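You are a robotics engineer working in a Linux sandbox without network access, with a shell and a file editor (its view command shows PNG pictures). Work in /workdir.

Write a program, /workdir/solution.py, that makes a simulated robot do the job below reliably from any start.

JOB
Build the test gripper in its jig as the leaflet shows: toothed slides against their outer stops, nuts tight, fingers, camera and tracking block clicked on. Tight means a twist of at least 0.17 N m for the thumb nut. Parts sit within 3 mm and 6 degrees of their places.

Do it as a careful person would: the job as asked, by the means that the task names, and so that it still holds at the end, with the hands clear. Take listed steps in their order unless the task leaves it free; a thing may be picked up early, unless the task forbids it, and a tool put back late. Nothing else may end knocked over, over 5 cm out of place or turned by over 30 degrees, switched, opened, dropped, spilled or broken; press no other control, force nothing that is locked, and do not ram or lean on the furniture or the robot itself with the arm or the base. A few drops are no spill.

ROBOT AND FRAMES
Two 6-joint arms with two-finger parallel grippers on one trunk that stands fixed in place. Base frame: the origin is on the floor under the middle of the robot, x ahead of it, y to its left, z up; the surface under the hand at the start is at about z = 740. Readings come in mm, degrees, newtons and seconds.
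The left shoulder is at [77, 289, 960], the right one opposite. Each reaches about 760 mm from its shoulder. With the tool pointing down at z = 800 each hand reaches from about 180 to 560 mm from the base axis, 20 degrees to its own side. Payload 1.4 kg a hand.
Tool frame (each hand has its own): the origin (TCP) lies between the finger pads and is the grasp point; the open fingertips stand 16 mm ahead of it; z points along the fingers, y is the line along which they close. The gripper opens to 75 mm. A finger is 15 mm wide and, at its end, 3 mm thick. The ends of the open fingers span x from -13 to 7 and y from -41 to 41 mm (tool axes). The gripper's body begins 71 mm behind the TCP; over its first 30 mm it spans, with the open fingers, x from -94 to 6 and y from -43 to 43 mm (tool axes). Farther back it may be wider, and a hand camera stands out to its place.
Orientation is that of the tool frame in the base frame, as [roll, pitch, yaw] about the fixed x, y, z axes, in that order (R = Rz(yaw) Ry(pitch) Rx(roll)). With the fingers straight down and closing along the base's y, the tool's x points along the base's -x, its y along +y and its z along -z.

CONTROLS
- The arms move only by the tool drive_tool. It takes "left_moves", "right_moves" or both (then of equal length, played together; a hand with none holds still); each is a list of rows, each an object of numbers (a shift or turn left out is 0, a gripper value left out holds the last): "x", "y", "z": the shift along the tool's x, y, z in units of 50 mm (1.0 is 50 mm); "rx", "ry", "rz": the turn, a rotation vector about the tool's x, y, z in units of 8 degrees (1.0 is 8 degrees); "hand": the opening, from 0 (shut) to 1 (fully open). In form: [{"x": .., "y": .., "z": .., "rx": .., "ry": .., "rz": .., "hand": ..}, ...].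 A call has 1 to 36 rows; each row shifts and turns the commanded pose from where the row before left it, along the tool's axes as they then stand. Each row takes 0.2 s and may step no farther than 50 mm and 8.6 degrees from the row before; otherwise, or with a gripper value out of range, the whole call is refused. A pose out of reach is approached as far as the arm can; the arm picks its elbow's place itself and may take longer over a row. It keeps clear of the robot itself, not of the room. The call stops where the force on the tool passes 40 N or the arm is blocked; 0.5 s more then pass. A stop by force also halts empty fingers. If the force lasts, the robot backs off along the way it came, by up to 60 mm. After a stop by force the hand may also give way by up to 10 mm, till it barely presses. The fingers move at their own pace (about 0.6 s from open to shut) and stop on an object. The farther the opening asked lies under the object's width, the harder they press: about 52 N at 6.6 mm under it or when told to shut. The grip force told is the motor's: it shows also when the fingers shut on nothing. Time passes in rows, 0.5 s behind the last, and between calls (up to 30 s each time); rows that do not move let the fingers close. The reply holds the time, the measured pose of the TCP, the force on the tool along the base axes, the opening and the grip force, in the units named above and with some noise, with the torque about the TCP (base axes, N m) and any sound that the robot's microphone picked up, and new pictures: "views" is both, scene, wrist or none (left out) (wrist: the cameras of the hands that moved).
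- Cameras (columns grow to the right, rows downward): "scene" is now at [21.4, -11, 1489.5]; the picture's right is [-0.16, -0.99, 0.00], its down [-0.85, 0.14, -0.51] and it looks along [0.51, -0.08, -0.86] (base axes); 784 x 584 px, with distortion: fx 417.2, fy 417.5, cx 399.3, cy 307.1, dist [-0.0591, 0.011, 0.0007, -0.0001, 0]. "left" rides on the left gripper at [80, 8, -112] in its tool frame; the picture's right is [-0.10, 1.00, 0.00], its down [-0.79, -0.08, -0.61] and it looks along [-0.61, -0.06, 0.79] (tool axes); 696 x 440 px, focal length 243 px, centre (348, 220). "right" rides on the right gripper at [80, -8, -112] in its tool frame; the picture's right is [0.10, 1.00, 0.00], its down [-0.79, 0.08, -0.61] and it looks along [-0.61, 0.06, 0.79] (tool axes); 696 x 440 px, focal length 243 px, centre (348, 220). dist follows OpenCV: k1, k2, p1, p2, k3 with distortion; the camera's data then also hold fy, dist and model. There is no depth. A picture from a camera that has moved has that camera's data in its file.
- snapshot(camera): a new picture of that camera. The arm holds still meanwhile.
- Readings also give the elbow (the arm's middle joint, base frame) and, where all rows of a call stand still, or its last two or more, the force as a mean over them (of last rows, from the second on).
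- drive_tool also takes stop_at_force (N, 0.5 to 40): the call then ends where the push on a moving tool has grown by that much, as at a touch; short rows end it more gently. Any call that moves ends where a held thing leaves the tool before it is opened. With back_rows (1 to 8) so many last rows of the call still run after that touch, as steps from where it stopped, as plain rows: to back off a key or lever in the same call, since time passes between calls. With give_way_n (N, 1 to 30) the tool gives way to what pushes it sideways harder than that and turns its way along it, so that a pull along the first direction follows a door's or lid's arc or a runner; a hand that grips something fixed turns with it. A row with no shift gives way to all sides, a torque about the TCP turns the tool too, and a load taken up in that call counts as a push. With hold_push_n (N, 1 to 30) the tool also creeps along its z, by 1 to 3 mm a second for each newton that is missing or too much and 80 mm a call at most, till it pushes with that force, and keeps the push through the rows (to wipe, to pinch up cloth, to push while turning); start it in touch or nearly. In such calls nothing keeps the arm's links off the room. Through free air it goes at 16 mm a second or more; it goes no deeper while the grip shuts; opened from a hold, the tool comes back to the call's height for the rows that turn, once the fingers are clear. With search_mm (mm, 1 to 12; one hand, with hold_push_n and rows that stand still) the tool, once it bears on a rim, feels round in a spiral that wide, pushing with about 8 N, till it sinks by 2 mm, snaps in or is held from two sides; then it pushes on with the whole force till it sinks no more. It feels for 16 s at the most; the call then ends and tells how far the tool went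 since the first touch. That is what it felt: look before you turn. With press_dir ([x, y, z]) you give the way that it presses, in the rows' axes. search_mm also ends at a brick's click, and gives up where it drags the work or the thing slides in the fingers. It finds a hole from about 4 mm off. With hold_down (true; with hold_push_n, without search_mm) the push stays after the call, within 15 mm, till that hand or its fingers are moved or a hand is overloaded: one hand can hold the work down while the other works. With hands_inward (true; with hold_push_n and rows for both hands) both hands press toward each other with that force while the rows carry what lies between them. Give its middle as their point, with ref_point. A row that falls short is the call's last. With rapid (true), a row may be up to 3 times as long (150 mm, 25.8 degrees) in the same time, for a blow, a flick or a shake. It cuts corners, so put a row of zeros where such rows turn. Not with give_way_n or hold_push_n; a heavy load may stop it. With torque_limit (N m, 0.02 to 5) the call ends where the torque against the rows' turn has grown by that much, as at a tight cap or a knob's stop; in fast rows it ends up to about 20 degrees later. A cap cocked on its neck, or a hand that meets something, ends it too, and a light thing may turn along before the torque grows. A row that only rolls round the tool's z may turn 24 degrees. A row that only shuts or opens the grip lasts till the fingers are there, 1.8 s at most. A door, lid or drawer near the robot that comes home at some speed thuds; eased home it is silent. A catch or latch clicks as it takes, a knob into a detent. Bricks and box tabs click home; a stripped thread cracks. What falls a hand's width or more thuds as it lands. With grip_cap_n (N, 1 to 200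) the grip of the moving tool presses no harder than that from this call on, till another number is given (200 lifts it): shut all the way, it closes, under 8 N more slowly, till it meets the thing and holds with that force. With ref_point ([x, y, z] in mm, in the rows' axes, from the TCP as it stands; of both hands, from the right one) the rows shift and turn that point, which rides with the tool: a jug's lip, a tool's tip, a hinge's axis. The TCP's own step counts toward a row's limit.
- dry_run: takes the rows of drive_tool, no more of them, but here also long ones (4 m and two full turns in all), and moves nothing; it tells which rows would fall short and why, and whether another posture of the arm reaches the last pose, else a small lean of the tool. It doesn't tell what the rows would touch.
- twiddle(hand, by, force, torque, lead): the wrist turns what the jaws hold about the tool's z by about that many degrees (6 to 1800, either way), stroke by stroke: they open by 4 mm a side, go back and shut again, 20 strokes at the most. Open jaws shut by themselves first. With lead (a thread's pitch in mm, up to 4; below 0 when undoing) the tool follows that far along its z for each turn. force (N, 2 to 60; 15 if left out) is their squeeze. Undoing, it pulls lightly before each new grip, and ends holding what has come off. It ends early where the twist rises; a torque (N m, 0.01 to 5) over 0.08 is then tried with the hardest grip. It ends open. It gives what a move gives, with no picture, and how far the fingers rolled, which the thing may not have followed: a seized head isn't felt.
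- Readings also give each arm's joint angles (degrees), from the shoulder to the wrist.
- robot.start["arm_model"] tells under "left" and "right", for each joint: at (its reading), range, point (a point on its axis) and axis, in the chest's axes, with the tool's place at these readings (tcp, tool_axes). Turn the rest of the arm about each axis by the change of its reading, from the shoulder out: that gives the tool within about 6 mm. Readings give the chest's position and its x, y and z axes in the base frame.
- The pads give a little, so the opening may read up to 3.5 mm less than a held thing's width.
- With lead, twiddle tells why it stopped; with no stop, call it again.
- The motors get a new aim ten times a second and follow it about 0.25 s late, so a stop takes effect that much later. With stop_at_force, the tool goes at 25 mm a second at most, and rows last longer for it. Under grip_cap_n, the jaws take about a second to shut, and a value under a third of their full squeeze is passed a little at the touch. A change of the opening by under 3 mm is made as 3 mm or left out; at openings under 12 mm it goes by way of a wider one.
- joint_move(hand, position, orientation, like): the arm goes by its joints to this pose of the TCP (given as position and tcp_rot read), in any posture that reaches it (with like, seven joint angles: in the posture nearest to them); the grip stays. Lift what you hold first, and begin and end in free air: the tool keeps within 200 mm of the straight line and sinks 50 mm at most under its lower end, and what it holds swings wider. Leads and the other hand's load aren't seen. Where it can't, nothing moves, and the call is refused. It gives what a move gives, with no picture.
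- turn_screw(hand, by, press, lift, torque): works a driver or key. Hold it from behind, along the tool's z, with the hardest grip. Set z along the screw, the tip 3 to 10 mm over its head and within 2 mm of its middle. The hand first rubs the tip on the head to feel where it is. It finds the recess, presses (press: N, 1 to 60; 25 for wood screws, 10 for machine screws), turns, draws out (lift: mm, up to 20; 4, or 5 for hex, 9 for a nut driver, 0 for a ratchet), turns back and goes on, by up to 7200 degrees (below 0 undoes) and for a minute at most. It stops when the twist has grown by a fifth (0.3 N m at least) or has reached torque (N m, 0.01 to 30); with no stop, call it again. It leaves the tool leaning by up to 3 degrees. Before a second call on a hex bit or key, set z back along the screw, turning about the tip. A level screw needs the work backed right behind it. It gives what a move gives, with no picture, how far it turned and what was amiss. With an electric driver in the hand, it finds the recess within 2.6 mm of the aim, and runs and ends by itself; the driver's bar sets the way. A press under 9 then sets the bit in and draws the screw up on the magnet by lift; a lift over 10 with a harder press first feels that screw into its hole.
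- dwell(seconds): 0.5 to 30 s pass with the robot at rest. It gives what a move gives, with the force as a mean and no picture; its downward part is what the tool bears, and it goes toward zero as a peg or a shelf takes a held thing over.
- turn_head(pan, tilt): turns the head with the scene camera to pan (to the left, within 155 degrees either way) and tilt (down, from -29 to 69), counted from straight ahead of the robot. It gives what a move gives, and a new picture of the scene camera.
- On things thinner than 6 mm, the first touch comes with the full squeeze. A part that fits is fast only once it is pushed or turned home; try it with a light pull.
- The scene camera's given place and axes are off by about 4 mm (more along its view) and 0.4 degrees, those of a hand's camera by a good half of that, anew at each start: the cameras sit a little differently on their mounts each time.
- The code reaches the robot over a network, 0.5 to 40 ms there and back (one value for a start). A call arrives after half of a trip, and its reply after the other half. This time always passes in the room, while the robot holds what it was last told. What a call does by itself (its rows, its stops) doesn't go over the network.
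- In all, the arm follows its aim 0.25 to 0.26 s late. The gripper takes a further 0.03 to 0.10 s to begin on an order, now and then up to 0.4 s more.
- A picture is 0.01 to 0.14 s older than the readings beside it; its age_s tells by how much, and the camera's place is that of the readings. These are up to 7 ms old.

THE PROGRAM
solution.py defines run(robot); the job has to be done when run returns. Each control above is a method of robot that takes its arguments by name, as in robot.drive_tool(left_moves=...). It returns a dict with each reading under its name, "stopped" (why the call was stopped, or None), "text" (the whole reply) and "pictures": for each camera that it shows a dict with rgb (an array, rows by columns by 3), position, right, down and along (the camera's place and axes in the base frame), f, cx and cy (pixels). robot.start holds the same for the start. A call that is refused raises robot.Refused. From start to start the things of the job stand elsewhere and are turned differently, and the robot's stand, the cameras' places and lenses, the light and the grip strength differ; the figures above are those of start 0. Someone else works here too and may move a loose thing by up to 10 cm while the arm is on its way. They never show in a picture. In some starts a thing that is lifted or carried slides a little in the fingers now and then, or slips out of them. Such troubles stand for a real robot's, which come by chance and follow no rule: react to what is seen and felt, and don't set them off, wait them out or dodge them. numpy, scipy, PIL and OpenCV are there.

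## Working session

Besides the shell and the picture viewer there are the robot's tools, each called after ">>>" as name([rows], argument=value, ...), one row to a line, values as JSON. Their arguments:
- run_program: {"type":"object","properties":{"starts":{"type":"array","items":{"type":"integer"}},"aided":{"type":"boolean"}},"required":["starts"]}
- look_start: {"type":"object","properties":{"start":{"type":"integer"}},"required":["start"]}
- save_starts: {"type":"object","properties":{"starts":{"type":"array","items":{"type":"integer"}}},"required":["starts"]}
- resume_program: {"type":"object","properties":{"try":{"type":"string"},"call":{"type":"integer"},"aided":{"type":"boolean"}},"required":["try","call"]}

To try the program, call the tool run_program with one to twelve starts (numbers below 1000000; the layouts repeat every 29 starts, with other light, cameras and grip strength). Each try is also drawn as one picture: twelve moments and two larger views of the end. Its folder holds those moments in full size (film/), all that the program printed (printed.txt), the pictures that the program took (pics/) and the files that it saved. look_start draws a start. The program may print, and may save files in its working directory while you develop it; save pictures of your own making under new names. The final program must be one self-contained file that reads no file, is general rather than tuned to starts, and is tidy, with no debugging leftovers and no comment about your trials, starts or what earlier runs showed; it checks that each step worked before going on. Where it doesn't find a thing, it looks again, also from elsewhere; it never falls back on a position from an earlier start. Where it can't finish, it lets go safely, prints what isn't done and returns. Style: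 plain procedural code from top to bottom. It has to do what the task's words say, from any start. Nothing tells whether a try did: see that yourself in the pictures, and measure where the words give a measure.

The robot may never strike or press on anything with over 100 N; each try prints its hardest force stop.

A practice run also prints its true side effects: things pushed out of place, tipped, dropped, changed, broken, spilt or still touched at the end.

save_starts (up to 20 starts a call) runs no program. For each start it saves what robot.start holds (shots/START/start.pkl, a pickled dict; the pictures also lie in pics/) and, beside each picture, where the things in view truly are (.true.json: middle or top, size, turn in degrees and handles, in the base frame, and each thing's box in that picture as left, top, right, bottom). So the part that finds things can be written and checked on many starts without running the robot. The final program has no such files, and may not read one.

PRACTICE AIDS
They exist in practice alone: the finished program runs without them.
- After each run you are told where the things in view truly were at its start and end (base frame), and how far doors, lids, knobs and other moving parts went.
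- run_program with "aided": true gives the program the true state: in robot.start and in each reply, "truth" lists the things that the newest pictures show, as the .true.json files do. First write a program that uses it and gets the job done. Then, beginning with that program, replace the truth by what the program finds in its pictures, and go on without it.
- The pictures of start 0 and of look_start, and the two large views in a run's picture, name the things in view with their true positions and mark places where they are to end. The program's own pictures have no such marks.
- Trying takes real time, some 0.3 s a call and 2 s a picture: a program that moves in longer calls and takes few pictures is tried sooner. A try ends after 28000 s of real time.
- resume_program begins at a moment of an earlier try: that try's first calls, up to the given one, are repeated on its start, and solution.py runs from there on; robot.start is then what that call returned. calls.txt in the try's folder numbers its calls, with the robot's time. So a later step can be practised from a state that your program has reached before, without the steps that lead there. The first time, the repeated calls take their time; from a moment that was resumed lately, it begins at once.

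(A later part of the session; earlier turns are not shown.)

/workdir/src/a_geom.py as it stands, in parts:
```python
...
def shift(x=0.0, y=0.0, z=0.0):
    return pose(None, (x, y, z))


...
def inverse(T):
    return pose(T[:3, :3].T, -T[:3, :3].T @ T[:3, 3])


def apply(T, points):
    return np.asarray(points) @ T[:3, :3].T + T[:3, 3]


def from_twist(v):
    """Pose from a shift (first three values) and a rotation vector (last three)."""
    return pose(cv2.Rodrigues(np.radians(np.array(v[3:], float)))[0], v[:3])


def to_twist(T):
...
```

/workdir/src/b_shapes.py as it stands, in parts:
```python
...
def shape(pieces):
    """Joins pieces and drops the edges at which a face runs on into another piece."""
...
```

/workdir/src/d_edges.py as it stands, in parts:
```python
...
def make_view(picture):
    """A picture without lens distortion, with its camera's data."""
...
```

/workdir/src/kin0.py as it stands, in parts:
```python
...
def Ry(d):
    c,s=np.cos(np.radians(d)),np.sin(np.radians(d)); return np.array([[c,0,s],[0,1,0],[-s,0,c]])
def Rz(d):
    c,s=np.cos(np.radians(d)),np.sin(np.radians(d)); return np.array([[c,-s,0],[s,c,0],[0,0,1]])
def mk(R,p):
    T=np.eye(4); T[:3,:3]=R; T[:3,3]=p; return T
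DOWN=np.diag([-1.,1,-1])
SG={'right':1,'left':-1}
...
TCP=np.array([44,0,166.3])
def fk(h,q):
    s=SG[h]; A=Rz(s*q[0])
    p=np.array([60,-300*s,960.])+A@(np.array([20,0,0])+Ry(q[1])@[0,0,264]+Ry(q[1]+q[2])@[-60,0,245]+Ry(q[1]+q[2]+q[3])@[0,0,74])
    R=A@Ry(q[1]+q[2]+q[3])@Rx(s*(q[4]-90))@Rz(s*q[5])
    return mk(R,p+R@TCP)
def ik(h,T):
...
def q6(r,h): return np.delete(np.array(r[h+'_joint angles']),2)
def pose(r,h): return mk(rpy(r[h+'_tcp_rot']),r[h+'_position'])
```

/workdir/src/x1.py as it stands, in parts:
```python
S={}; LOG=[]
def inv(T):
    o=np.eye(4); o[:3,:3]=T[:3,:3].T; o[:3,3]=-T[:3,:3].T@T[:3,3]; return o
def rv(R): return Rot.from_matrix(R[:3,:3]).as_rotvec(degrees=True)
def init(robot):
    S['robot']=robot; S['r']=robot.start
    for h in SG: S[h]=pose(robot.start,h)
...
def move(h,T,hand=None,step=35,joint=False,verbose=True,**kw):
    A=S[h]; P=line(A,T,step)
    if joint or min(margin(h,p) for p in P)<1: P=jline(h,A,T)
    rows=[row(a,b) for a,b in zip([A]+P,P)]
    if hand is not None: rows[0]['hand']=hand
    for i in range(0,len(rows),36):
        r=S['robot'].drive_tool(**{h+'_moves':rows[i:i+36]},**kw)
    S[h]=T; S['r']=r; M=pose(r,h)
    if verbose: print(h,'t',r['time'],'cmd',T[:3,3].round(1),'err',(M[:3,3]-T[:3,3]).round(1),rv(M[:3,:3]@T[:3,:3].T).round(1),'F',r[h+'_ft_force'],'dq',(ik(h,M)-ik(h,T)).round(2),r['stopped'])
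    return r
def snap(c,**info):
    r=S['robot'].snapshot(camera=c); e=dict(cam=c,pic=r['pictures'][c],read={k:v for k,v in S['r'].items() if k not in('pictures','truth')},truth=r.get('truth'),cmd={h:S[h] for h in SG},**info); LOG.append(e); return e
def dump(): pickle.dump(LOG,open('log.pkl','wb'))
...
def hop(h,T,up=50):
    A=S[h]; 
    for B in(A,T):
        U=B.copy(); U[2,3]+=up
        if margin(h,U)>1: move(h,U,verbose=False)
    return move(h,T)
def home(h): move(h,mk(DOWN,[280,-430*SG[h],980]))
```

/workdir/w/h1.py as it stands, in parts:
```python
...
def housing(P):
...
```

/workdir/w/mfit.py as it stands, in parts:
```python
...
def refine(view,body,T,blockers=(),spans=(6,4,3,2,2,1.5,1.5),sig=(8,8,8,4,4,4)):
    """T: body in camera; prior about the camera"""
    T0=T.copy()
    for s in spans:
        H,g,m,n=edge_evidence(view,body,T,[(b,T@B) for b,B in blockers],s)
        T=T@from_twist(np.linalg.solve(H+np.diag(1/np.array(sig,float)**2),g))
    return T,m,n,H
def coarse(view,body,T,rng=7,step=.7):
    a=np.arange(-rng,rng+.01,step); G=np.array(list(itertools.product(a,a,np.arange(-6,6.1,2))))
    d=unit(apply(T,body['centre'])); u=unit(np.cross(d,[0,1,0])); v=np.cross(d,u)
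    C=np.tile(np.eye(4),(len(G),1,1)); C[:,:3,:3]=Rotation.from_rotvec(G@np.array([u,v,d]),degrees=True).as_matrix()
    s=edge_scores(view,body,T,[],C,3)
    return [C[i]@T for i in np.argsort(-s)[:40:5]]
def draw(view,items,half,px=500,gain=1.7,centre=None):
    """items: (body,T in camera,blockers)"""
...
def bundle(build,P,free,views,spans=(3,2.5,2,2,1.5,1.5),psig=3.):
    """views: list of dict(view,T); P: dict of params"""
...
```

View /workdir/w/a.png

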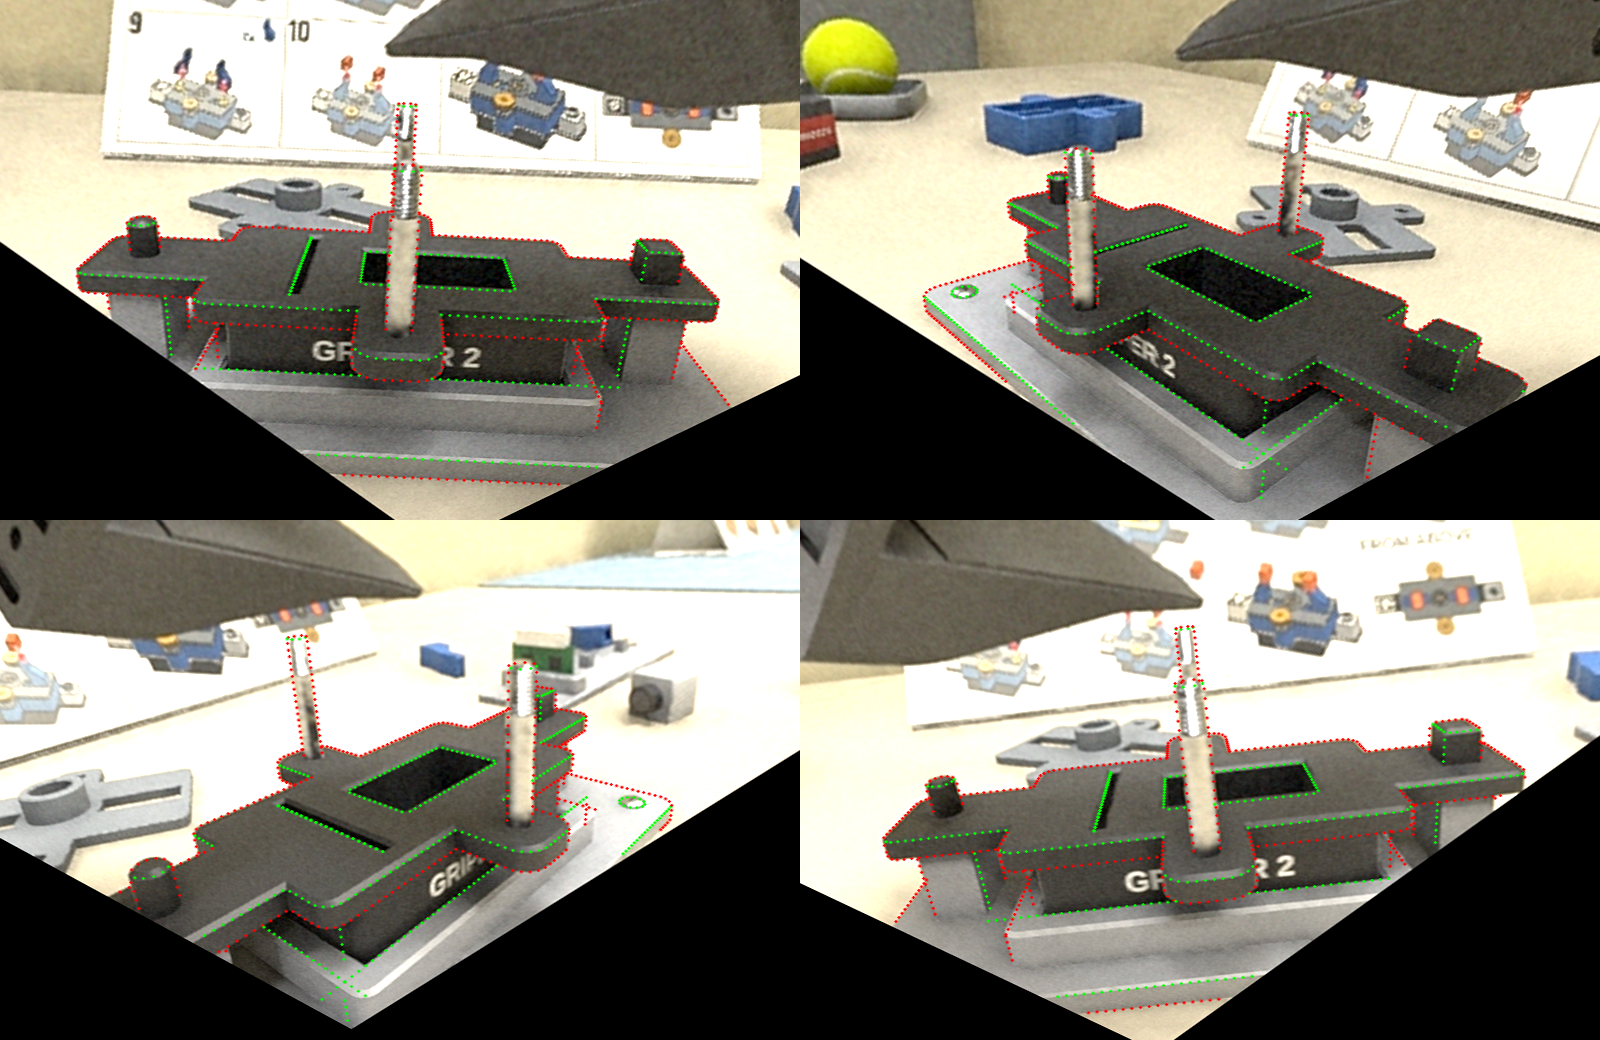

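```bash
cd /workdir/w; cat > h3.py <<'E'
from h1 import *
P,V=pickle.load(open('V2.pkl','rb'))
P.update(s0=-30,s1=-27.3,sly=20.4,nr=4,nx=50.5,ny=29,nz=18,sb=.8)
A=shift(495,30,740)@rz(-90)
L7=pickle.load(open('../runs/007_start1/log.pkl','rb'))
for v in V: v['e']=L7[v['i']]
L6=pickle.load(open('../runs/006_start1/log.pkl','rb'))
body=shape(housing(P))
for i,e in enumerate(L6):
    if e.get('tg')!='jig': continue
    view=make_view(e['pic']); T0=inverse(view['told'])@A
    S=[]
    for v in V:
        if v['e']['cam']==e['cam'] and v['i']<100:
            D=inverse(v['view']['told'])@A@inverse(v['T']); S.append((gap(v['view']['told'],view['told'])[1],inverse(D)@T0))
    S=[s for _,s in sorted(S,key=lambda s:s[0])[:5]]
    R=[refine(view,body,s,spans=(8,6,4,3,2,2,1.5)) for s in S]
    T,m,n,H=max(R,key=lambda r:r[1])
    if m/n>.45 and n>150: V.append(dict(view=view,T=T,i=100+i,e=e))
free=[k for k in P if k not in('top','uy','nr','sb')]
bundle(housing,P,free,V,spans=(2.5,2,2,1.5,1.5,1.5))
body=shape(housing(P))
for v in V:
    v['T'],m,n,v['H']=refine(v['view'],body,v['T'],spans=(1.5,1.5))
    v['view']['cache']={}
pickle.dump((P,V),open('V3.pkl','wb'))
E
time python3 h3.py
cat > k1.py <<'E'
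from mfit import *
import kin0
from scipy.optimize import least_squares
P,V=pickle.load(open('V3.pkl','rb'))
A=shift(495,30,740)@rz(-90)
def chain(h,q):
    s=kin0.SG[h]; F=[]; T=shift(60,-300*s,960)@rz(s*q[0]); F.append((T,s*T[:3,2]))
    T=T@shift(20,0,0)@ry(q[1]); F.append((T,T[:3,1]))
    T=T@shift(0,0,264)@ry(q[2]); F.append((T,T[:3,1]))
    T=T@shift(-60,0,245)@ry(q[3]); F.append((T,T[:3,1]))
    T=T@shift(0,0,74)@rx(s*(q[4]-90)); F.append((T,s*T[:3,0]))
    T=T@rz(s*q[5]); F.append((T,s*T[:3,2]))
    return F,T@shift(44,0,166.3)
def grav(h,q):
    F,T=chain(h,q)
    M=[(1,1.47,[0,0,132]),(2,.98,[-54,0,121]),(3,.47,[0,0,55]),(4,.4,[0,0,35]),(5,.7,[3,0,75])]
    return np.array([sum(m*9.81e-3*np.cross(apply(F[k][0],c)-F[j][0][:3,3],[0,0,-1])@F[j][1] for k,m,c in M if k>=j) for j in range(6)])
if __name__=='__main__':
 for h in('right','left'):
  W=[v for v in V if v['e']['cam']==h]
  for v in W:
    r=v['e']['read']; M=kin0.pose(r,h); v['q']=kin0.ik(h,M); v['mount']=inverse(M)@v['view']['told']; v['g']=grav(h,v['q'])
    v['lag']=kin0.ik(h,v['e']['cmd'][h])-v['q']
    w,U=np.linalg.eigh(np.linalg.inv(np.linalg.inv(v['H'])*4+np.diag([.1,.1,.1,.05,.05,.05])**2)); v['L']=(U*np.sqrt(w)).T
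  print(h,len(W),to_twist(W[0]['mount']),to_twist(W[-1]['mount']))
  for name,use in(('offs+mount',[0,1]),('+sag',[0,1,2]),('+gsign',[0,1,2,3]),('+lag',[0,1,2,3,4]),('+base',[0,1,2,3,4,5]),('+scale',[0,1,2,3,4,5,6])):
    def res(x,raw=False):
      X=np.zeros((7,6)); X[use]=x.reshape(-1,6); out=[]
      for v in W:
        q=v['q']+X[0]+X[2]*v['g']+X[3]*np.tanh(v['g']/.03)+X[4]*np.tanh(v['lag']/.15)+X[6]*(v['q']-[0,45,70,30,90,0])/100
        B=shift(60,-300*kin0.SG[h],960)
        C=B@from_twist(X[5])@inverse(B)@chain(h,q)[1]@v['mount']@from_twist(X[1])
        d=to_twist(inverse(v['T'])@inverse(C)@A)
        out.append(d if raw else v['L']@d)
      if raw: return np.array(out)
      sg=np.array([[3]*6,[2,2,2,.3,.3,.3],[.3,.3,.5,2,2,2],[1]*6,[1]*6,[3,3,3,.5,.5,.5],[1]*6])
      return np.r_[np.concatenate(out),(X/sg).ravel()]
    s=least_squares(res,np.zeros(6*len(use)),loss='soft_l1'); d=res(s.x,True)
    print(name,round(s.cost),'rms',d.std(0)); 
    if name in('+sag','+lag','+scale'): print(s.x.reshape(-1,6))
E
python3 k1.py
```

```text
fx=50.09(0.03) fy=27.04(0.02) fz=28.34(0.04) fr=4.52(0.09) b=0.46(0.03) wy=14.02(0.01) wr=4.38(0.10) ex=10.00(0.02) er=6.38(0.08) sy=38.07(0.02) sd=5.82(0.02) p0=-10.30(0.04) p1=30.33(0.04) py=11.32(0.02) s0=-28.80(0.06) s1=-27.22(0.03) sly=20.47(3.00) lx=-69.98(0.05) ld=7.75(0.06) lz=44.01(0.06) rx=69.97(0.04) rd=10.03(0.04) rz=44.10(0.05) bx=44.85(0.14) by=23.67(0.12) jx=90.58(0.06) jy=45.13(0.02) jz=6.10(0.03) jr=6.56(0.18) nx=49.98(0.06) ny=28.53(0.03) nz=16.95(0.04) cx=79.28(0.08) cy=33.88(0.06) cd=7.85(0.09) u0=62.80(0.09) u1=78.30(0.08) fit [0.69 0.6  0.66 0.67 0.66 0.61 0.66 0.67 0.67 0.57 0.6  0.6  0.61 0.56 0.6  0.61 0.68 0.68 0.68 0.71 0.53 0.67 0.71 0.66 0.66 0.73 0.66 0.68 0.72 0.64 0.69 0.67 0.76
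 0.65 0.67 0.62 0.71 0.61 0.68 0.62 0.67 0.61 0.7  0.55 0.57 0.66 0.56 0.67 0.72]
right 26 [  79.58   -8.57 -112.83  -30.45  -27.68   81.11] [  79.23   -6.96 -111.65  -30.64  -27.79   81.11]
offs+mount 406 rms [1.02 0.94 0.68 0.43 0.21 0.27]
+sag 315 rms [0.97 0.72 0.58 0.33 0.25 0.21]
[[ 0.66 -1.05  0.11  0.24  2.59 -1.72]
 [ 0.7  -1.71 -1.49 -0.06 -0.06 -0.22]
 [-0.    0.1  -0.13  0.83  0.64  0.12]]
+gsign 311 rms [0.96 0.73 0.57 0.34 0.26 0.22]
+lag 300 rms [0.94 0.71 0.53 0.34 0.26 0.21]
[[ 0.65 -0.72  0.05  0.23  2.59 -1.63]
 [ 0.76 -1.52 -1.65  0.   -0.07 -0.22]
 [-0.    0.08 -0.12  0.78  0.83  0.05]
 [-0.   -0.08  0.01  0.03 -0.07  0.12]
 [-0.01 -0.04  0.02  0.02  0.02  0.09]]
+base 188 rms [0.71 0.54 0.41 0.4  0.22 0.2 ]
+scale 170 rms [0.68 0.48 0.46 0.34 0.22 0.19]
[[ 0.84  0.53  0.81  0.04  2.36 -1.57]
 [ 0.27  1.05 -2.83  0.03 -0.07 -0.07]
 [-0.    0.07 -0.13  0.52 -0.06 -0.  ]
 [-0.    0.06  0.09  0.   -0.2  -0.17]
 [-0.06 -0.06  0.04  0.04 -0.01  0.04]
 [ 2.31  2.65  0.32  0.29 -1.29  0.02]
 [-0.66 -1.07 -0.5  -0.01 -1.33  0.02]]
left 23 [  80.16    7.05 -112.64  -28.49  -31.3    91.82] [  78.9     8.35 -111.54  -28.4   -31.32   91.72]
offs+mount 567 rms [1.6  1.15 1.4  0.33 0.42 0.17]
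+sag 372 rms [1.29 0.83 0.66 0.35 0.54 0.15]
[[ 0.71  0.63 -1.03  1.86  2.48 -4.71]
 [-1.49 -2.7   5.15  0.09 -0.06  0.07]
 [ 0.   -0.02 -0.1   0.91  0.91 15.19]]
+gsign 346 rms [1.15 0.78 0.69 0.34 0.56 0.2 ]
+lag 280 rms [1.04 0.65 0.71 0.35 0.54 0.26]
[[ 0.73  0.19 -0.8  -0.28  2.54 -4.7 ]
 [-1.71 -2.06  5.11 -0.04 -0.09  0.06]
 [ 0.    0.03 -0.18  0.98  0.96  0.02]
 [ 0.    0.02 -0.09  2.28  0.26  0.24]
 [-0.12 -0.04  0.08 -0.03  0.1   0.24]]
+base 119 rms [0.63 0.31 0.36 0.29 0.35 0.16]
+scale 113 rms [0.62 0.29 0.33 0.27 0.36 0.16]
[[ 0.73  1.15 -0.48  1.83  2.29 -4.85]
 [-1.4   1.96  2.58 -0.06 -0.12  0.01]
 [-0.    0.02 -0.07  0.59  1.19 -0.02]
 [ 0.    0.12 -0.05  0.22  0.07 -0.45]
 [-0.09 -0.03  0.   -0.03  0.11 -0.01]
 [ 4.23 -5.07 -1.06 -0.21 -1.06 -0.02]
 [-0.81 -0.32 -0.12  0.27 -0.09 -0.08]]
real	0m9.114s
user	0m10.694s
sys	0m0.644s
```

```bash
cd /workdir/w; cat > k2.py <<'E'
from k1 import *
for h in('right','left'):
    M=[]
    for s in range(29):
        d=pickle.load(open(f'../shots/{s}/start.pkl','rb')); M.append(to_twist(inverse(kin0.pose(d,h))@make_view(d['pictures'][h])['told']))
    print(h,np.mean(M,0),np.std(M,0),M[1],[pickle.load(open(f'../shots/{s}/start.pkl','rb'))['pictures'][h]['f'] for s in range(8)])
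    print(np.array([to_twist(inverse(kin0.pose(v['e']['read'],h))@v['view']['told']) for v in V if v['e']['cam']==h])[:8])
import h1
body=shape(h1.housing(P))
for h in('right','left'):
  for df in(-4,-2,0,2,4):
    tot=0
    for v in V:
        if v['e']['cam']!=h: continue
        view=dict(v['view']); view['f']+=df
        T,m,n,H=refine(view,body,v['T'],spans=(3,2,2,1.5,1.5)); tot+=m
    print(h,df,round(tot))
E
python3 k2.py
```

```text
right [  79.68   -7.91 -112.16  -30.58  -27.69   81.1 ] [0.91 0.9  0.17 0.08 0.07 0.05] [  80.38   -7.51 -112.62  -30.54  -27.6    81.12] [243.3, 243.3, 243.3, 243.3, 243.3, 243.3, 243.3, 243.3]
[[  79.58   -8.57 -112.83  -30.45  -27.68   81.11]
 [  79.94   -8.28 -112.75  -30.53  -27.73   81.15]
 [  79.43   -8.01 -112.9   -30.55  -27.65   81.11]
 [  80.14   -7.8  -112.78  -30.48  -27.67   81.18]
 [  80.13   -7.53 -112.62  -30.51  -27.72   81.18]
 [  80.6    -7.73 -111.92  -30.54  -27.7    81.14]
 [  80.22   -7.1  -111.84  -30.62  -27.71   81.15]
 [  78.98   -6.62 -112.47  -30.59  -27.81   81.15]]
left [  79.38    7.68 -112.25  -28.46  -31.34   91.77] [0.53 0.66 0.16 0.08 0.07 0.05] [  79.2     6.84 -112.35  -28.47  -31.24   91.84] [243.3, 243.3, 243.3, 243.3, 243.3, 243.3, 243.3, 243.3]
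[[  80.16    7.05 -112.64  -28.49  -31.3    91.82]
 [  80.13    7.31 -111.9   -28.51  -31.37   91.85]
 [  79.83    7.24 -112.09  -28.42  -31.37   91.84]
 [  80.24    7.35 -111.55  -28.55  -31.34   91.82]
 [  79.79    6.92 -111.35  -28.51  -31.26   91.78]
 [  79.67    7.4  -111.84  -28.47  -31.26   91.76]
 [  79.46    7.28 -111.43  -28.44  -31.27   91.78]
 [  78.74    7.63 -111.57  -28.34  -31.33   91.79]]
right -4 6495
right -2 8603
right 0 8798
right 2 8771
right 4 6642
left -4 5040
left -2 6426
left 0 6600
left 2 6515
left 4 5027
```

```bash
cd /workdir/w; sed -i "s|v\['mount'\]=inverse(M)@v\['view'\]\['told'\]|v['mount']=MOUNT[h]|; s|^def chain|MOUNT={'right':from_twist([80,-8,-112,-30.58,-27.69,81.1]),'left':from_twist([80,8,-112,-28.46,-31.34,91.77])}\ndef chain|" k1.py; sed -i "s/if name in('+sag','+lag','+scale')/if name in('+sag','+base','+scale')/" k1.py; python3 k1.py
```

```text
right 26 [  80.     -8.   -112.    -30.58  -27.69   81.1 ] [  80.     -8.   -112.    -30.58  -27.69   81.1 ]
offs+mount 387 rms [1.04 0.94 0.69 0.41 0.22 0.26]
+sag 308 rms [0.99 0.71 0.55 0.31 0.25 0.2 ]
[[ 0.75 -1.14  0.29  0.32  2.54 -1.71]
 [ 0.72 -1.31 -1.16 -0.12 -0.11 -0.16]
 [-0.    0.1  -0.14  0.79  0.72  0.59]]
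+gsign 303 rms [0.98 0.72 0.55 0.33 0.26 0.21]
+lag 290 rms [0.94 0.7  0.54 0.32 0.27 0.2 ]
+base 189 rms [0.7  0.54 0.45 0.39 0.24 0.2 ]
[[ 0.66 -0.07  0.6   0.61  2.34 -1.47]
 [ 0.41  1.9  -2.71  0.09 -0.12 -0.14]
 [ 0.    0.11 -0.07  0.36  1.47  0.02]
 [ 0.   -0.01  0.07  0.07 -0.23 -0.15]
 [-0.07 -0.04  0.01  0.02  0.03  0.06]
 [ 2.75  3.16 -4.66  0.65 -1.71  0.02]]
+scale 169 rms [0.66 0.48 0.49 0.34 0.24 0.19]
[[ 0.91  0.39  0.78  0.12  2.37 -1.47]
 [ 0.31  1.42 -2.32  0.02 -0.08 -0.1 ]
 [-0.    0.08 -0.12  0.49 -0.23  0.01]
 [-0.    0.04  0.08  0.01 -0.19 -0.09]
 [-0.05 -0.06  0.02  0.02  0.    0.1 ]
 [ 1.55  2.47 -0.22  0.41 -1.31  0.03]
 [-0.72 -0.9  -0.46 -0.07 -1.51  0.02]]
left 23 [  80.      8.   -112.    -28.46  -31.34   91.77] [  80.      8.   -112.    -28.46  -31.34   91.77]
offs+mount 575 rms [1.57 1.13 1.43 0.34 0.43 0.18]
+sag 374 rms [1.32 0.79 0.67 0.35 0.54 0.16]
[[ 0.79  0.62 -1.2   1.88  2.52 -4.73]
 [-1.71 -1.96  5.5   0.13 -0.07  0.06]
 [ 0.   -0.01 -0.09  0.95  0.91 12.37]]
+gsign 346 rms [1.13 0.73 0.7  0.35 0.57 0.2 ]
+lag 288 rms [1.02 0.64 0.74 0.35 0.55 0.28]
+base 116 rms [0.61 0.3  0.35 0.28 0.36 0.17]
[[ 0.52  0.16 -0.08  3.31  2.29 -4.82]
 [-1.62  1.9   3.03 -0.03 -0.12  0.03]
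 [ 0.    0.07 -0.06  0.43  1.29 -0.01]
 [ 0.    0.02 -0.01 -0.86  0.05 -0.2 ]
 [-0.07 -0.03  0.01  0.    0.13 -0.04]
 [ 6.15 -6.5  -3.08 -0.27 -1.16 -0.02]]
+scale 110 rms [0.6  0.28 0.35 0.27 0.36 0.18]
[[ 0.71  0.65 -0.68  2.95  2.27 -4.81]
 [-1.55  2.1   3.01 -0.06 -0.15  0.01]
 [-0.    0.06 -0.05  0.64  1.5  -0.04]
 [ 0.    0.07 -0.07 -0.71  0.07 -0.34]
 [-0.06 -0.03  0.01 -0.01  0.15  0.  ]
 [ 4.54 -5.65 -1.   -0.09 -0.94 -0.02]
 [-0.66 -0.09  0.22  0.43  0.22 -0.02]]
```

```bash
cd /workdir
python3 - <<'E'
import re
s=open('/workdir/src/x1.py').read()
s=s.replace("S={}; LOG=[]","S={}; LOG=[]\nOUT=open('out.txt','w')\ndef say(*a): print(*a,file=OUT,flush=True)")
s=s.replace("    if verbose: print(h,","    if np.linalg.norm(M[:3,3]-T[:3,3])>14 or np.linalg.norm(rv(M[:3,:3]@T[:3,:3].T))>4:\n        say('REBASE',ik(h,T).round(),r['text']); S[h]=M\n    if verbose: say(h,")
open('/workdir/src/x1.py','w').write(s)
E
cat > src/e3.py <<'E'
def run(robot):
    init(robot)
    home('left')
    obst=[(495,30,130,825),(547,480,80,825),(469,337,60,805),(565,-164,60,795)]
    h='right'
    move(h,mk(Ry(-20)@DOWN,[400,-150,950]))
    T0=mk(Rz(20)@Ry(-30)@DOWN,[495,10,840])
    move(h,T0)
    for i in range(5):
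        r=robot.dwell(seconds=.5 if i<3 else 3); say('dwell',r['time'],r[h+'_position'],r[h+'_tcp_rot'],r[h+'_ft_force'])
    for ax in range(3):
        for k in [1,2,3,4,5,6,7,8,7,6,5,4,3,2,1,0,-1,-2,-3,-4,-2,0]:
            T=T0.copy(); T[ax,3]+=k*1.0
            move(h,T); snap(h,tg='step',ax=ax,k=k)
    hop(h,mk(Ry(-20)@DOWN,[400,-150,900]))
    tg=dict(slide2=(389,-154,753),tip2=(436,-248,749),finger1=(656,-189,748),finger2=(603,-277,751),camera=(495,-158,752),rack=(565,-230,748),nut1=(297,-32,748),slide1=(308,-115,753))
    for n,t in tg.items():
        a0=np.degrees(np.arctan2(t[1]+300,t[0]-60))
        for az,el,dist in((-90,45,110),(-45,30,110),(0,20,110),(0,45,110),(0,70,130),(45,30,110),(90,45,110)):
          for dd in(0,15,30,45,60):
            T=view(h,t,a0+az,el,dist+dd,765,obst+[(x[0],x[1],35,780) for x in tg.values()])
            if T is not None: break
          if T is None: say('no',n,az,el); continue
          hop(h,T); move(h,T,verbose=False); snap(h,tg=n,az=a0+az,el=el)
    dump()
E
cat src/kin0.py src/x1.py src/e3.py > solution.py
```

```text
(no output)
```

>>> run_program(starts=[1])

```text
start 1: the program ran to its end; ended at 365 s after 423 calls; force stops 0; side effects: none; picture: runs/008_start1/film.png
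truly, at the start (base frame, mm): servo motor middle [469.0, 337.0, 766.0], turned 31.0 degrees; driver card middle [565.0, -164.0, 762.0], turned -90.0 degrees; guide deck middle [630.0, 305.0, 752.0], turned -179.0 degrees; brass pinion middle [438.0, 280.0, 749.0], turned -162.0 degrees; toothed slide middle [308.0, -115.0, 753.0], turned 87.0 degrees; toothed slide middle [389.0, -154.0, 753.0], turned -72.0 degrees; slotted cover middle [636.0, 80.0, 748.0], turned 60.0 degrees; rubber fingertip middle [327.0, -257.0, 749.0], turned 153.0 degrees; rubber fingertip middle [436.0, -248.0, 749.0], turned 61.0 degrees; thumb nut middle [325.0, 151.0, 748.0], turned 24.0 degrees; gripper finger middle [656.0, -189.0, 748.0], turned -105.0 degrees; thumb nut middle [297.0, -32.0, 748.0], turned 36.0 degrees; gripper finger middle [603.0, -277.0, 751.0], turned 89.0 degrees; wrist camera middle [495.0, -158.0, 752.0], turned 62.0 degrees; tracking block middle [439.0, 457.0, 752.0], turned -127.0 degrees; gripper housing middle [495.0, 30.0, 779.0], turned -90.0 degrees
truly, at the end (base frame, mm): servo motor middle [469.0, 337.0, 766.0], turned 31.0 degrees; driver card middle [565.0, -164.0, 762.0], turned -90.0 degrees; guide deck middle [630.0, 305.0, 752.0], turned -179.0 degrees; brass pinion middle [438.0, 280.0, 749.0], turned -162.0 degrees; toothed slide middle [308.0, -115.0, 753.0], turned 87.0 degrees; toothed slide middle [389.0, -154.0, 753.0], turned -72.0 degrees; slotted cover middle [636.0, 80.0, 748.0], turned 60.0 degrees; rubber fingertip middle [327.0, -257.0, 749.0], turned 153.0 degrees; rubber fingertip middle [436.0, -248.0, 749.0], turned 61.0 degrees; thumb nut middle [325.0, 151.0, 748.0], turned 24.0 degrees; gripper finger middle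 [656.0, -189.0, 748.0], turned -105.0 degrees; thumb nut middle [297.0, -32.0, 748.0], turned 36.0 degrees; gripper finger middle [603.0, -277.0, 751.0], turned 89.0 degrees; wrist camera middle [495.0, -158.0, 752.0], turned 62.0 degrees; tracking block middle [439.0, 457.0, 752.0], turned -127.0 degrees; gripper housing middle [495.0, 30.0, 779.0], turned -90.0 degrees
```

```bash
cd /workdir/w; grep dwell ../runs/008_start1/out.txt; grep -A22 REBASE ../runs/008_start1/out.txt | grep -vE '^(left|right|chest|head|time)' | head -20; cat > k3.py <<'E'
from k1 import *
import h1
body=shape(h1.housing(P))
L=pickle.load(open('../runs/008_start1/log.pkl','rb'))
T=None
for e in L:
    if e.get('tg')!='step': continue
    view=make_view(e['pic']); M=kin0.pose(e['read'],'right')
    if T is None:
        T0=inverse(view['told'])@A
        R=[refine(view,body,shift(*(apply(c,body['centre'])*k))@c,spans=(8,6,4,3,2,2,1.5)) for c in coarse(view,body,T0) for k in(-.04,0,.04)]
        T=max(R,key=lambda r:r[1])[0]; E0=inverse(M)@A@inverse(T)@inverse(MOUNT['right']); print(to_twist(E0))
    T=inverse(M@E0@MOUNT['right'])@A
    T,m,n,H=refine(view,body,T,spans=(3,2,1.5,1.5,1.5))
    tr=A@inverse(T)@inverse(MOUNT['right'])@inverse(E0); C=e['cmd']['right']
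    if e['ax']!=1 or 1: print(e['ax'],e['k'],'read',(M[:3,3]-[495,10,840]).round(1),'dq',(kin0.ik('right',C)-kin0.ik('right',M)).round(2),'true-read',(tr[:3,3]-M[:3,3]).round(1),to_twist(pose(tr[:3,:3]@M[:3,:3].T))[3:].round(1))
E
python3 k3.py | sed 's/  */ /g'
```

```text
dwell 7.2 [494.2, 7.9, 842.0] [179.9, 29.9, -160.5] [-1.3, -0.7, 0.0]
dwell 8.2 [494.2, 7.9, 842.0] [179.9, 29.9, -160.5] [-0.1, -0.7, 0.7]
dwell 9.2 [494.2, 8.0, 842.0] [179.9, 29.9, -160.5] [-1.0, -1.0, 0.4]
dwell 12.7 [494.3, 8.1, 842.1] [179.9, 29.9, -160.5] [-1.1, -0.7, -0.4]
dwell 16.2 [494.3, 8.2, 842.1] [179.9, 29.9, -160.5] [-0.8, -0.1, 0.3]
REBASE [ 45.   0. 159. -19. 142. 106.] time: 334.9
REBASE [ 45.  18. 161. -40. 142. 106.] time: 335.6
REBASE [ 45.  18. 161. -40. 142. 106.] time: 336.3
[ 0.94 -1.82 -1.5 2.65 0.06 -2.35]
0 1 read [ 1.1 -0.9 2. ] dq [ 0.1 0.35 -0.19 -0.06 -0.03 -0.33] true-read [0. 0. 0.] [-0. 0. -0.]
0 2 read [ 2. -0.8 1.9] dq [ 0.06 0.33 -0.17 -0.08 -0.09 -0.28] true-read [-0.6 -0. -0. ] [0. 0. 0.1]
0 3 read [ 3. -0.2 1.8] dq [ 0.03 0.34 -0.26 0.12 -0.04 -0.29] true-read [-0.5 0.1 0. ] [0. 0.1 0. ]
0 4 read [4. 0. 2.2] dq [ 0. 0.43 -0.35 0.22 -0.08 -0.3 ] true-read [-0.5 0.7 -0.2] [-0. 0.1 0. ]
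0 5 read [5.6 1. 2.2] dq [-0.07 0.24 -0.04 0.17 -0.19 -0.44] true-read [-0.6 0.7 0.1] [-0. 0.2 0.1]
0 6 read [5.7 2.1 1.3] dq [-0.23 0.2 -0.18 0.34 -0.21 -0.49] true-read [-0.3 0.1 0.5] [-0. 0.1 0. ]
0 7 read [6.8 0.7 1.9] dq [-0.12 0.31 -0.2 0.13 -0.28 -0.5 ] true-read [-0.4 -0.1 -0. ] [0.4 0.5 0.4]
0 8 read [7.6 0.9 2.2] dq [-0.15 0.43 -0.39 0.31 -0.27 -0.43] true-read [-0.5 -0.2 -0.2] [0.5 0.4 0.4]
0 7 read [7.7 0.9 2.3] dq [-0.08 0.22 0.02 0.12 -0.24 -0.36] true-read [-0.1 0. -0.7] [ 0.4 0.3 -0.1]
0 6 read [7.3 1.6 2.6] dq [-0.09 0.02 0.44 -0.1 -0.19 -0.29] true-read [-0.6 0.7 -0.4] [0. 0.3 0.1]
0 5 read [6.1 1.1 1. ] dq [-0.06 -0.16 0.46 -0.14 -0.18 -0.2 ] true-read [-0.8 0.5 -0.4] [-0.1 0.2 0.1]
0 4 read [ 4.4 0.2 -1.1] dq [-0.02 -0.31 0.33 -0.17 -0.13 -0.13] true-read [-0.6 0.3 -0.4] [-0.1 0.2 0. ]
0 3 read [ 3.5 0. -2.1] dq [-0.01 -0.57 0.63 -0.43 -0.17 -0.15] true-read [-0.4 0.1 -0.1] [-0. 0.1 0.1]
0 2 read [ 1.5 -0.5 -3.1] dq [-0. -0.53 0.39 -0.4 -0.07 -0.08] true-read [-0.3 -0.6 -1. ] [-0.2 0.1 -0.1]
0 1 read [ 0.9 -1.4 -3.9] dq [ 0.09 -0.64 0.43 -0.45 -0.1 -0.02] true-read [-0.4 -0.3 -0.4] [-0.1 0.1 -0. ]
0 0 read [-0.2 -1.7 -3.9] dq [ 0.14 -0.55 0.26 -0.33 0.03 0.03] true-read [-0.4 -0.4 -0.5] [-0.2 0.1 -0.1]
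0 -1 read [-1.3 -1.5 -4.3] dq [ 0.12 -0.67 0.42 -0.47 0.04 0. ] true-read [-0.2 -0.5 -0.3] [-0.2 -0.1 -0.1]
0 -2 read [-2. -1.3 -3.4] dq [ 0.12 -0.61 0.48 -0.5 0.02 0.01] true-read [-0.1 -0.6 -0.4] [-0.2 -0. -0.1]
0 -3 read [-3.2 -2. -3.1] dq [ 0.17 -0.44 0.26 -0.43 0.04 0.06] true-read [-0.3 -0.5 -0.5] [-0.1 0. -0. ]
0 -4 read [-3.5 -1.4 -3.4] dq [ 0.19 -0.66 0.57 -0.5 0.15 0.08] true-read [-0.3 -0.6 -0.2] [-0.2 0. -0.1]
0 -2 read [-3.2 -1.8 -3.5] dq [ 0.08 -0.31 -0.07 -0.25 -0. -0.02] true-read [-0.6 -0.2 -0.1] [-0. 0. 0.]
0 0 read [-0.3 -0.7 -0.1] dq [ 0.03 0.14 -0.27 0.11 -0.08 -0.15] true-read [-0.7 0.6 -0. ] [0. 0.2 0.1]
1 1 read [0.4 0.3 1. ] dq [ 0.1 0.19 -0.14 0.06 0.02 -0.07] true-read [-0.5 0.3 0. ] [0. 0.1 0.1]
1 2 read [0.7 1.2 1.7] dq [ 0.12 0.28 -0.17 0.1 0.01 -0.04] true-read [-0.4 -0.3 -0. ] [0.1 0.1 0.1]
1 3 read [1.1 2.9 2.4] dq [ 0.11 0.27 -0.02 0.1 0.12 0.06] true-read [ 0.3 -0.5 0.4] [-0. 0. -0.1]
1 4 read [0.9 3.2 2.1] dq [ 0.16 0.39 -0.32 0.28 0.15 0.11] true-read [ 0.2 -0.5 0. ] [ 0. 0.1 -0. ]
1 5 read [1.1 4.3 2. ] dq [ 0.18 0.25 -0.05 0.06 0.18 0.11] true-read [ 0.1 -0.6 0.3] [ 0. -0.1 -0. ]
1 6 read [0.8 5.5 2.7] dq [ 0.16 0.44 -0.27 0.21 0.24 0.11] true-read [ 0.3 -0.7 0.1] [-0. 0. -0.]
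1 7 read [0.4 5.9 2. ] dq [ 0.19 0.56 -0.65 0.48 0.25 0.13] true-read [ 0.2 -0.6 0.1] [-0.1 0.1 -0. ]
1 8 read [0.9 7.5 1.9] dq [ 0.13 0.34 -0.27 0.28 0.13 0.08] true-read [ 0.1 -0.4 0.1] [0. 0. 0.]
1 7 read [1.1 7.2 2.1] dq [ 0.12 0.23 -0.04 0.18 0.22 0.07] true-read [-0.1 -0.2 -0.1] [-0. 0. -0.]
1 6 read [1.1 7. 2.3] dq [0.04 0.12 0.21 0.03 0.18 0.01] true-read [-0.2 -0. -0.5] [-0.1 0.1 -0. ]
1 5 read [0.9 5.8 1. ] dq [ 0.03 -0.1 0.39 -0.15 0.08 -0.13] true-read [-0.7 0.6 -0.1] [-0. 0.1 0.1]
1 4 read [-0.4 4.4 -1. ] dq [-0.02 -0.2 0.2 -0.18 0.09 -0.13] true-read [-0.8 0.6 -0.7] [-0. 0.1 0.1]
1 3 read [-0.2 3.7 -1.2] dq [-0.07 -0.33 0.38 -0.27 -0.03 -0.18] true-read [ 0.6 0.3 -0.6] [ 0.2 0.3 -0.3]
1 2 read [-1.5 2.4 -3.1] dq [-0.13 -0.45 0.25 -0.34 -0.08 -0.28] true-read [ 0.2 0.2 -0.5] [ 0.3 0.2 -0.5]
1 1 read [-2.4 1. -3.3] dq [-0.15 -0.31 -0.01 -0.32 -0.06 -0.31] true-read [-0.1 -0.1 0. ] [0.3 0.9 0. ]
1 0 read [-2.3 0.7 -3.2] dq [-0.22 -0.35 0.04 -0.25 -0.12 -0.36] true-read [ 0.1 0.3 -0.5] [ 0.3 0.2 -0.5]
1 -1 read [-1.9 -0.6 -3. ] dq [-0.18 -0.48 0.35 -0.55 -0.18 -0.34] true-read [ 0.9 0.6 -0.7] [ 0.3 0.5 -0.4]
1 -2 read [-1.7 -0.9 -3. ] dq [-0.24 -0.62 0.61 -0.67 -0.2 -0.39] true-read [ 1.3 0.1 -0.8] [0.5 0.6 0. ]
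1 -3 read [-1.2 -2.2 -3.1] dq [-0.18 -0.59 0.5 -0.49 -0.2 -0.33] true-read [ 0.9 0. -0.5] [ 0.3 0.6 -0.3]
1 -4 read [-1.9 -2.7 -3.1] dq [-0.28 -0.53 0.39 -0.45 -0.25 -0.41] true-read [ 0. 0.2 -0.4] [ 0.3 0.3 -0.6]
1 -2 read [-2.2 -2.3 -3.3] dq [-0.15 -0.25 -0.16 -0.17 -0.19 -0.3 ] true-read [-1.1 0.4 0.2] [0.1 0.1 0.3]
1 0 read [-1.1 -0.4 -1. ] dq [-0.07 0.08 -0.34 0.11 -0.15 -0.17] true-read [-0.4 0.5 0. ] [-0. 0.1 0.2]
2 1 read [-0.7 -0.9 -0.6] dq [ 0. 0.04 -0.4 0.23 -0.12 -0.1 ] true-read [-0.7 0.7 -0.4] [0.1 0.2 0.2]
2 2 read [-0.2 0.2 0.9] dq [-0.07 -0.1 -0.07 0.12 -0.18 -0.16] true-read [-0.5 0.5 -0. ] [0. 0.1 0.1]
2 3 read [-0.3 0.1 1. ] dq [-0.07 -0.13 -0.23 0.31 -0.18 -0.16] true-read [-0.5 0.5 -0.1] [0. 0.1 0.1]
2 4 read [-0.7 -0.2 0.9] dq [-0.06 -0.17 -0.39 0.41 -0.15 -0.16] true-read [-0.6 0.5 -0.1] [-0. 0.1 0.2]
2 5 read [-1. -0.2 2. ] dq [-0.07 -0.19 -0.3 0.24 -0.13 -0.19] true-read [-0.5 0.3 -0.6] [-0. 0.1 0.1]
2 6 read [-0.7 -1.2 2.2] dq [ 0.02 -0.26 -0.32 0.23 -0.16 -0.12] true-read [ 0.4 0.2 -0.3] [0.2 0.2 0. ]
2 7 read [-1.1 -0.7 2.3] dq [-0.04 -0.39 -0.27 0.21 -0.11 -0.1 ] true-read [-0.6 0.7 -0.3] [0. 0. 0.1]
2 8 read [-1.1 -0.3 3.4] dq [-0.07 -0.44 -0.15 0.14 -0.13 -0.13] true-read [-0.5 0.3 -0.5] [-0. 0.1 0.1]
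2 7 read [-1.1 -0.3 3.4] dq [-0.07 -0.38 -0.03 -0.04 -0.13 -0.13] true-read [-0.5 0.3 -0.5] [0. 0.1 0.1]
2 6 read [-0.9 -0.6 3.4] dq [-0.04 -0.32 0.09 -0.24 -0.16 -0.19] true-read [-0.7 0.6 -0.4] [0. 0.1 0.2]
2 5 read [-1. -0.3 3.3] dq [-0.07 -0.27 0.23 -0.41 -0.12 -0.12] true-read [-0.6 0.3 -0.3] [0. 0.1 0.1]
2 4 read [-1.1 0.2 2.6] dq [-0.13 -0.22 0.18 -0.32 -0.18 -0.17] true-read [-0.3 -0.1 0.2] [0. 0.1 0.1]
2 3 read [-0.8 -0.2 2.9] dq [-0.08 -0.14 0.34 -0.57 -0.2 -0.21] true-read [-0.6 0.3 -0.1] [0. 0.1 0.2]
2 2 read [-0.4 -0.2 2.7] dq [-0.03 -0.05 0.33 -0.52 -0.11 -0.15] true-read [-0.8 0.5 -0.1] [-0. 0.1 0.1]
2 1 read [-0.3 0.7 2.4] dq [-0.13 0.01 0.32 -0.38 -0.21 -0.21] true-read [-0.4 0.1 0.1] [-0. 0.2 0.1]
2 0 read [-0.3 0.1 1.8] dq [-0.07 0.13 0.2 -0.38 -0.18 -0.16] true-read [-0.5 0.5 0.1] [0. 0.1 0.2]
2 -1 read [-0.5 1.3 1.1] dq [-0.16 0.05 0.41 -0.48 -0.08 -0.14] true-read [-0. -0.4 0.5] [ 0. 0. -0.]
2 -2 read [0.1 0.6 1.4] dq [-0.07 0.2 0.41 -0.53 -0.11 -0.13] true-read [-0.4 0.5 0.2] [-0. 0.1 0.1]
2 -3 read [0. 0.8 0.7] dq [-0.1 0.3 0.27 -0.4 -0.15 -0.15] true-read [-0.3 0.2 0.1] [-0. 0.1 0.1]
2 -4 read [ 0.2 -1.1 -1.8] dq [ 0.1 0.26 0.05 -0.32 -0.05 -0.09] true-read [-0.9 -0.4 0.3] [0.5 0.3 0.5]
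2 -2 read [-0.4 -0.1 -1.1] dq [-0.04 0.23 -0.23 0.08 -0.09 -0.11] true-read [-0.7 0.5 -0.3] [-0. 0.1 0.1]
2 0 read [ 0.1 -1.3 -1.1] dq [ 0.08 0.05 -0.35 0.25 -0.16 -0.11] true-read [-0.7 -0. -0.1] [0.3 0.3 0.3]
```

```bash
cd /workdir/w; sed -n 3,5p ../runs/008_start1/out.txt | cut -c1-200; cat > k4.py <<'E'
from k1 import *
import h1
body=shape(h1.housing(P))
L=pickle.load(open('../runs/008_start1/log.pkl','rb'))
T=None; out=[]
for e in L:
    if e.get('tg')!='step': continue
    view=make_view(e['pic']); M=kin0.pose(e['read'],'right')
    if T is None:
        T0=inverse(view['told'])@A
        R=[refine(view,body,shift(*(apply(c,body['centre'])*k))@c,spans=(8,6,4,3,2,2,1.5)) for c in coarse(view,body,T0) for k in(-.04,0,.04)]
        T=max(R,key=lambda r:r[1])[0]; E0=inverse(M)@A@inverse(T)@inverse(MOUNT['right'])
    T=inverse(M@E0@MOUNT['right'])@A
    T,m,n,H=refine(view,body,T,spans=(4,3,3,2,2,1.5,1.5,1.5,1.5))
    tr=A@inverse(T)@inverse(MOUNT['right'])@inverse(E0); C=e['cmd']['right']; tc=view['told']@inverse(MOUNT['right']); fq=kin0.fk('right',kin0.q6(e['read'],'right'))
    o=np.array([X[:3,3]-[495,10,840] for X in(M,fq,tc,tr)]); out.append(o)
    if e['ax']==2: print(e['k'],'read',o[0].round(1),'fk',o[1].round(1),'cam',o[2].round(1),'true',o[3].round(1),round(m),e['read']['right_joint angles'])
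out=np.array(out); print(np.diff(out,2,axis=0).std(0)/6**.5)
E
python3 k4.py | sed 's/  */ /g'
```

```text
right t 6.2 cmd [495.  10. 840.] err [-0.9 -2.3  1.6] [-0.   0.1 -0.4] F [-2.7, -2.5, 0.2] dq [-0.13 -0.51  0.49  0.15  0.11  0.26] None
dwell 7.2 [494.2, 7.9, 842.0] [179.9, 29.9, -160.5] [-1.3, -0.7, 0.0]
dwell 8.2 [494.2, 7.9, 842.0] [179.9, 29.9, -160.5] [-0.1, -0.7, 0.7]
1 read [-0.7 -0.9 -0.6] fk [-1. -0.9 -0.9] cam [-1.4 -0.2 -0.3] true [-1.5 0.1 -1. ] 609 [36.9, 46.8, 0.0, 73.2, 31.3, 98.5, 14.9]
2 read [-0.2 0.2 0.9] fk [ 0. -0.1 1.1] cam [-0.9 0.9 1.6] true [-0.7 0.7 0.9] 597 [36.9, 46.8, 0.0, 72.8, 31.5, 98.5, 14.9]
3 read [-0.3 0.1 1. ] fk [ 0. -0.1 1.1] cam [-0.9 0.8 1.7] true [-0.8 0.7 0.9] 600 [36.9, 46.8, 0.0, 72.8, 31.5, 98.5, 14.9]
4 read [-0.7 -0.2 0.9] fk [-0.6 -0.6 0.8] cam [-1.5 0.7 1.6] true [-1.3 0.3 0.8] 588 [36.9, 46.8, 0.0, 72.8, 31.7, 98.5, 14.9]
5 read [-1. -0.2 2. ] fk [-1.1 0.2 2.4] cam [-1.8 0.4 2.4] true [-1.5 0.1 1.4] 594 [37.0, 46.7, 0.0, 72.6, 32.0, 98.5, 14.9]
6 read [-0.7 -1.2 2.2] fk [-1. -0.9 1.8] cam [-1.5 -0.3 2.6] true [-1.7 -0.1 1.6] 592 [36.9, 46.8, 0.0, 72.5, 32.2, 98.5, 14.8]
7 read [-1.1 -0.7 2.3] fk [-0.9 -0.8 2.2] cam [-1.9 0.1 2.7] true [-1.7 -0. 2. ] 599 [36.9, 46.8, 0.0, 72.4, 32.3, 98.5, 14.9]
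8 read [-1.1 -0.3 3.4] fk [-1.2 0.1 3.1] cam [-1.8 0.4 3.5] true [-1.6 0. 2.9] 587 [37.0, 46.8, 0.0, 72.2, 32.5, 98.5, 14.9]
7 read [-1.1 -0.3 3.4] fk [-1.2 0.1 3.1] cam [-1.8 0.5 3.6] true [-1.6 0. 2.9] 598 [37.0, 46.8, 0.0, 72.2, 32.5, 98.5, 14.9]
6 read [-0.9 -0.6 3.4] fk [-0.7 -0.7 3.1] cam [-1.6 0.2 3.7] true [-1.6 0. 3. ] 589 [36.9, 46.8, 0.0, 72.2, 32.5, 98.5, 14.9]
5 read [-1. -0.3 3.3] fk [-0.7 -0.7 3.1] cam [-1.7 0.4 3.5] true [-1.6 0.1 3. ] 595 [36.9, 46.8, 0.0, 72.2, 32.5, 98.5, 14.9]
4 read [-1.1 0.2 2.6] fk [-1.3 0. 2.7] cam [-1.7 0.6 2.7] true [-1.4 0.1 2.8] 599 [37.0, 46.8, 0.0, 72.3, 32.4, 98.5, 14.9]
3 read [-0.8 -0.2 2.9] fk [-0.8 -0.7 2.7] cam [-1.4 0.4 3. ] true [-1.4 0.2 2.8] 598 [36.9, 46.8, 0.0, 72.3, 32.4, 98.5, 14.9]
2 read [-0.4 -0.2 2.7] fk [-0.6 -0.6 2.4] cam [-1. 0.4 3.1] true [-1.2 0.4 2.5] 593 [36.9, 46.8, 0.0, 72.4, 32.2, 98.5, 14.9]
1 read [-0.3 0.7 2.4] fk [-0.1 0.9 2.8] cam [-0.9 1.1 3. ] true [-0.7 0.8 2.5] 601 [37.0, 46.8, 0.0, 72.4, 31.9, 98.5, 14.9]
0 read [-0.3 0.1 1.8] fk [-0.1 -0.2 1.8] cam [-0.7 0.8 2.5] true [-0.8 0.7 1.9] 600 [36.9, 46.8, 0.0, 72.6, 31.8, 98.5, 14.9]
-1 read [-0.5 1.3 1.1] fk [-0.8 1.6 0.7] cam [-1.4 1.7 1.5] true [-0.5 0.9 1.6] 585 [37.1, 46.9, 0.0, 72.7, 31.5, 98.5, 14.9]
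-2 read [0.1 0.6 1.4] fk [-0.1 1. 1.6] cam [-0.6 1.4 2.1] true [-0.3 1.1 1.6] 606 [37.0, 46.8, 0.0, 72.7, 31.5, 98.5, 14.9]
-3 read [0. 0.8 0.7] fk [-0.1 0.9 0. ] cam [-0.8 1.5 0.9] true [-0.3 1.1 0.8] 604 [37.0, 46.9, 0.0, 72.9, 31.2, 98.5, 14.9]
-4 read [ 0.2 -1.1 -1.8] fk [-0.2 -1.4 -2.3] cam [-0.5 -0.3 -1.2] true [-1.1 0.3 -1.5] 601 [36.8, 46.9, 0.0, 73.4, 30.9, 98.5, 14.9]
-2 read [-0.4 -0.1 -1.1] fk [-0.1 -0.2 -0.9] cam [-1.2 0.4 -0.7] true [-1.2 0.4 -1.4] 611 [36.9, 46.8, 0.0, 73.3, 30.9, 98.5, 14.9]
0 read [ 0.1 -1.3 -1.1] fk [-0.1 -1.1 -1.5] cam [-0.7 -0.5 -0.5] true [-1.2 0.1 -0.9] 583 [36.8, 46.9, 0.0, 73.2, 31.1, 98.4, 14.8]
[[0.33 0.46 0.46]
 [0.35 0.62 0.5 ]
 [0.41 0.41 0.45]
 [0.42 0.29 0.46]]
```

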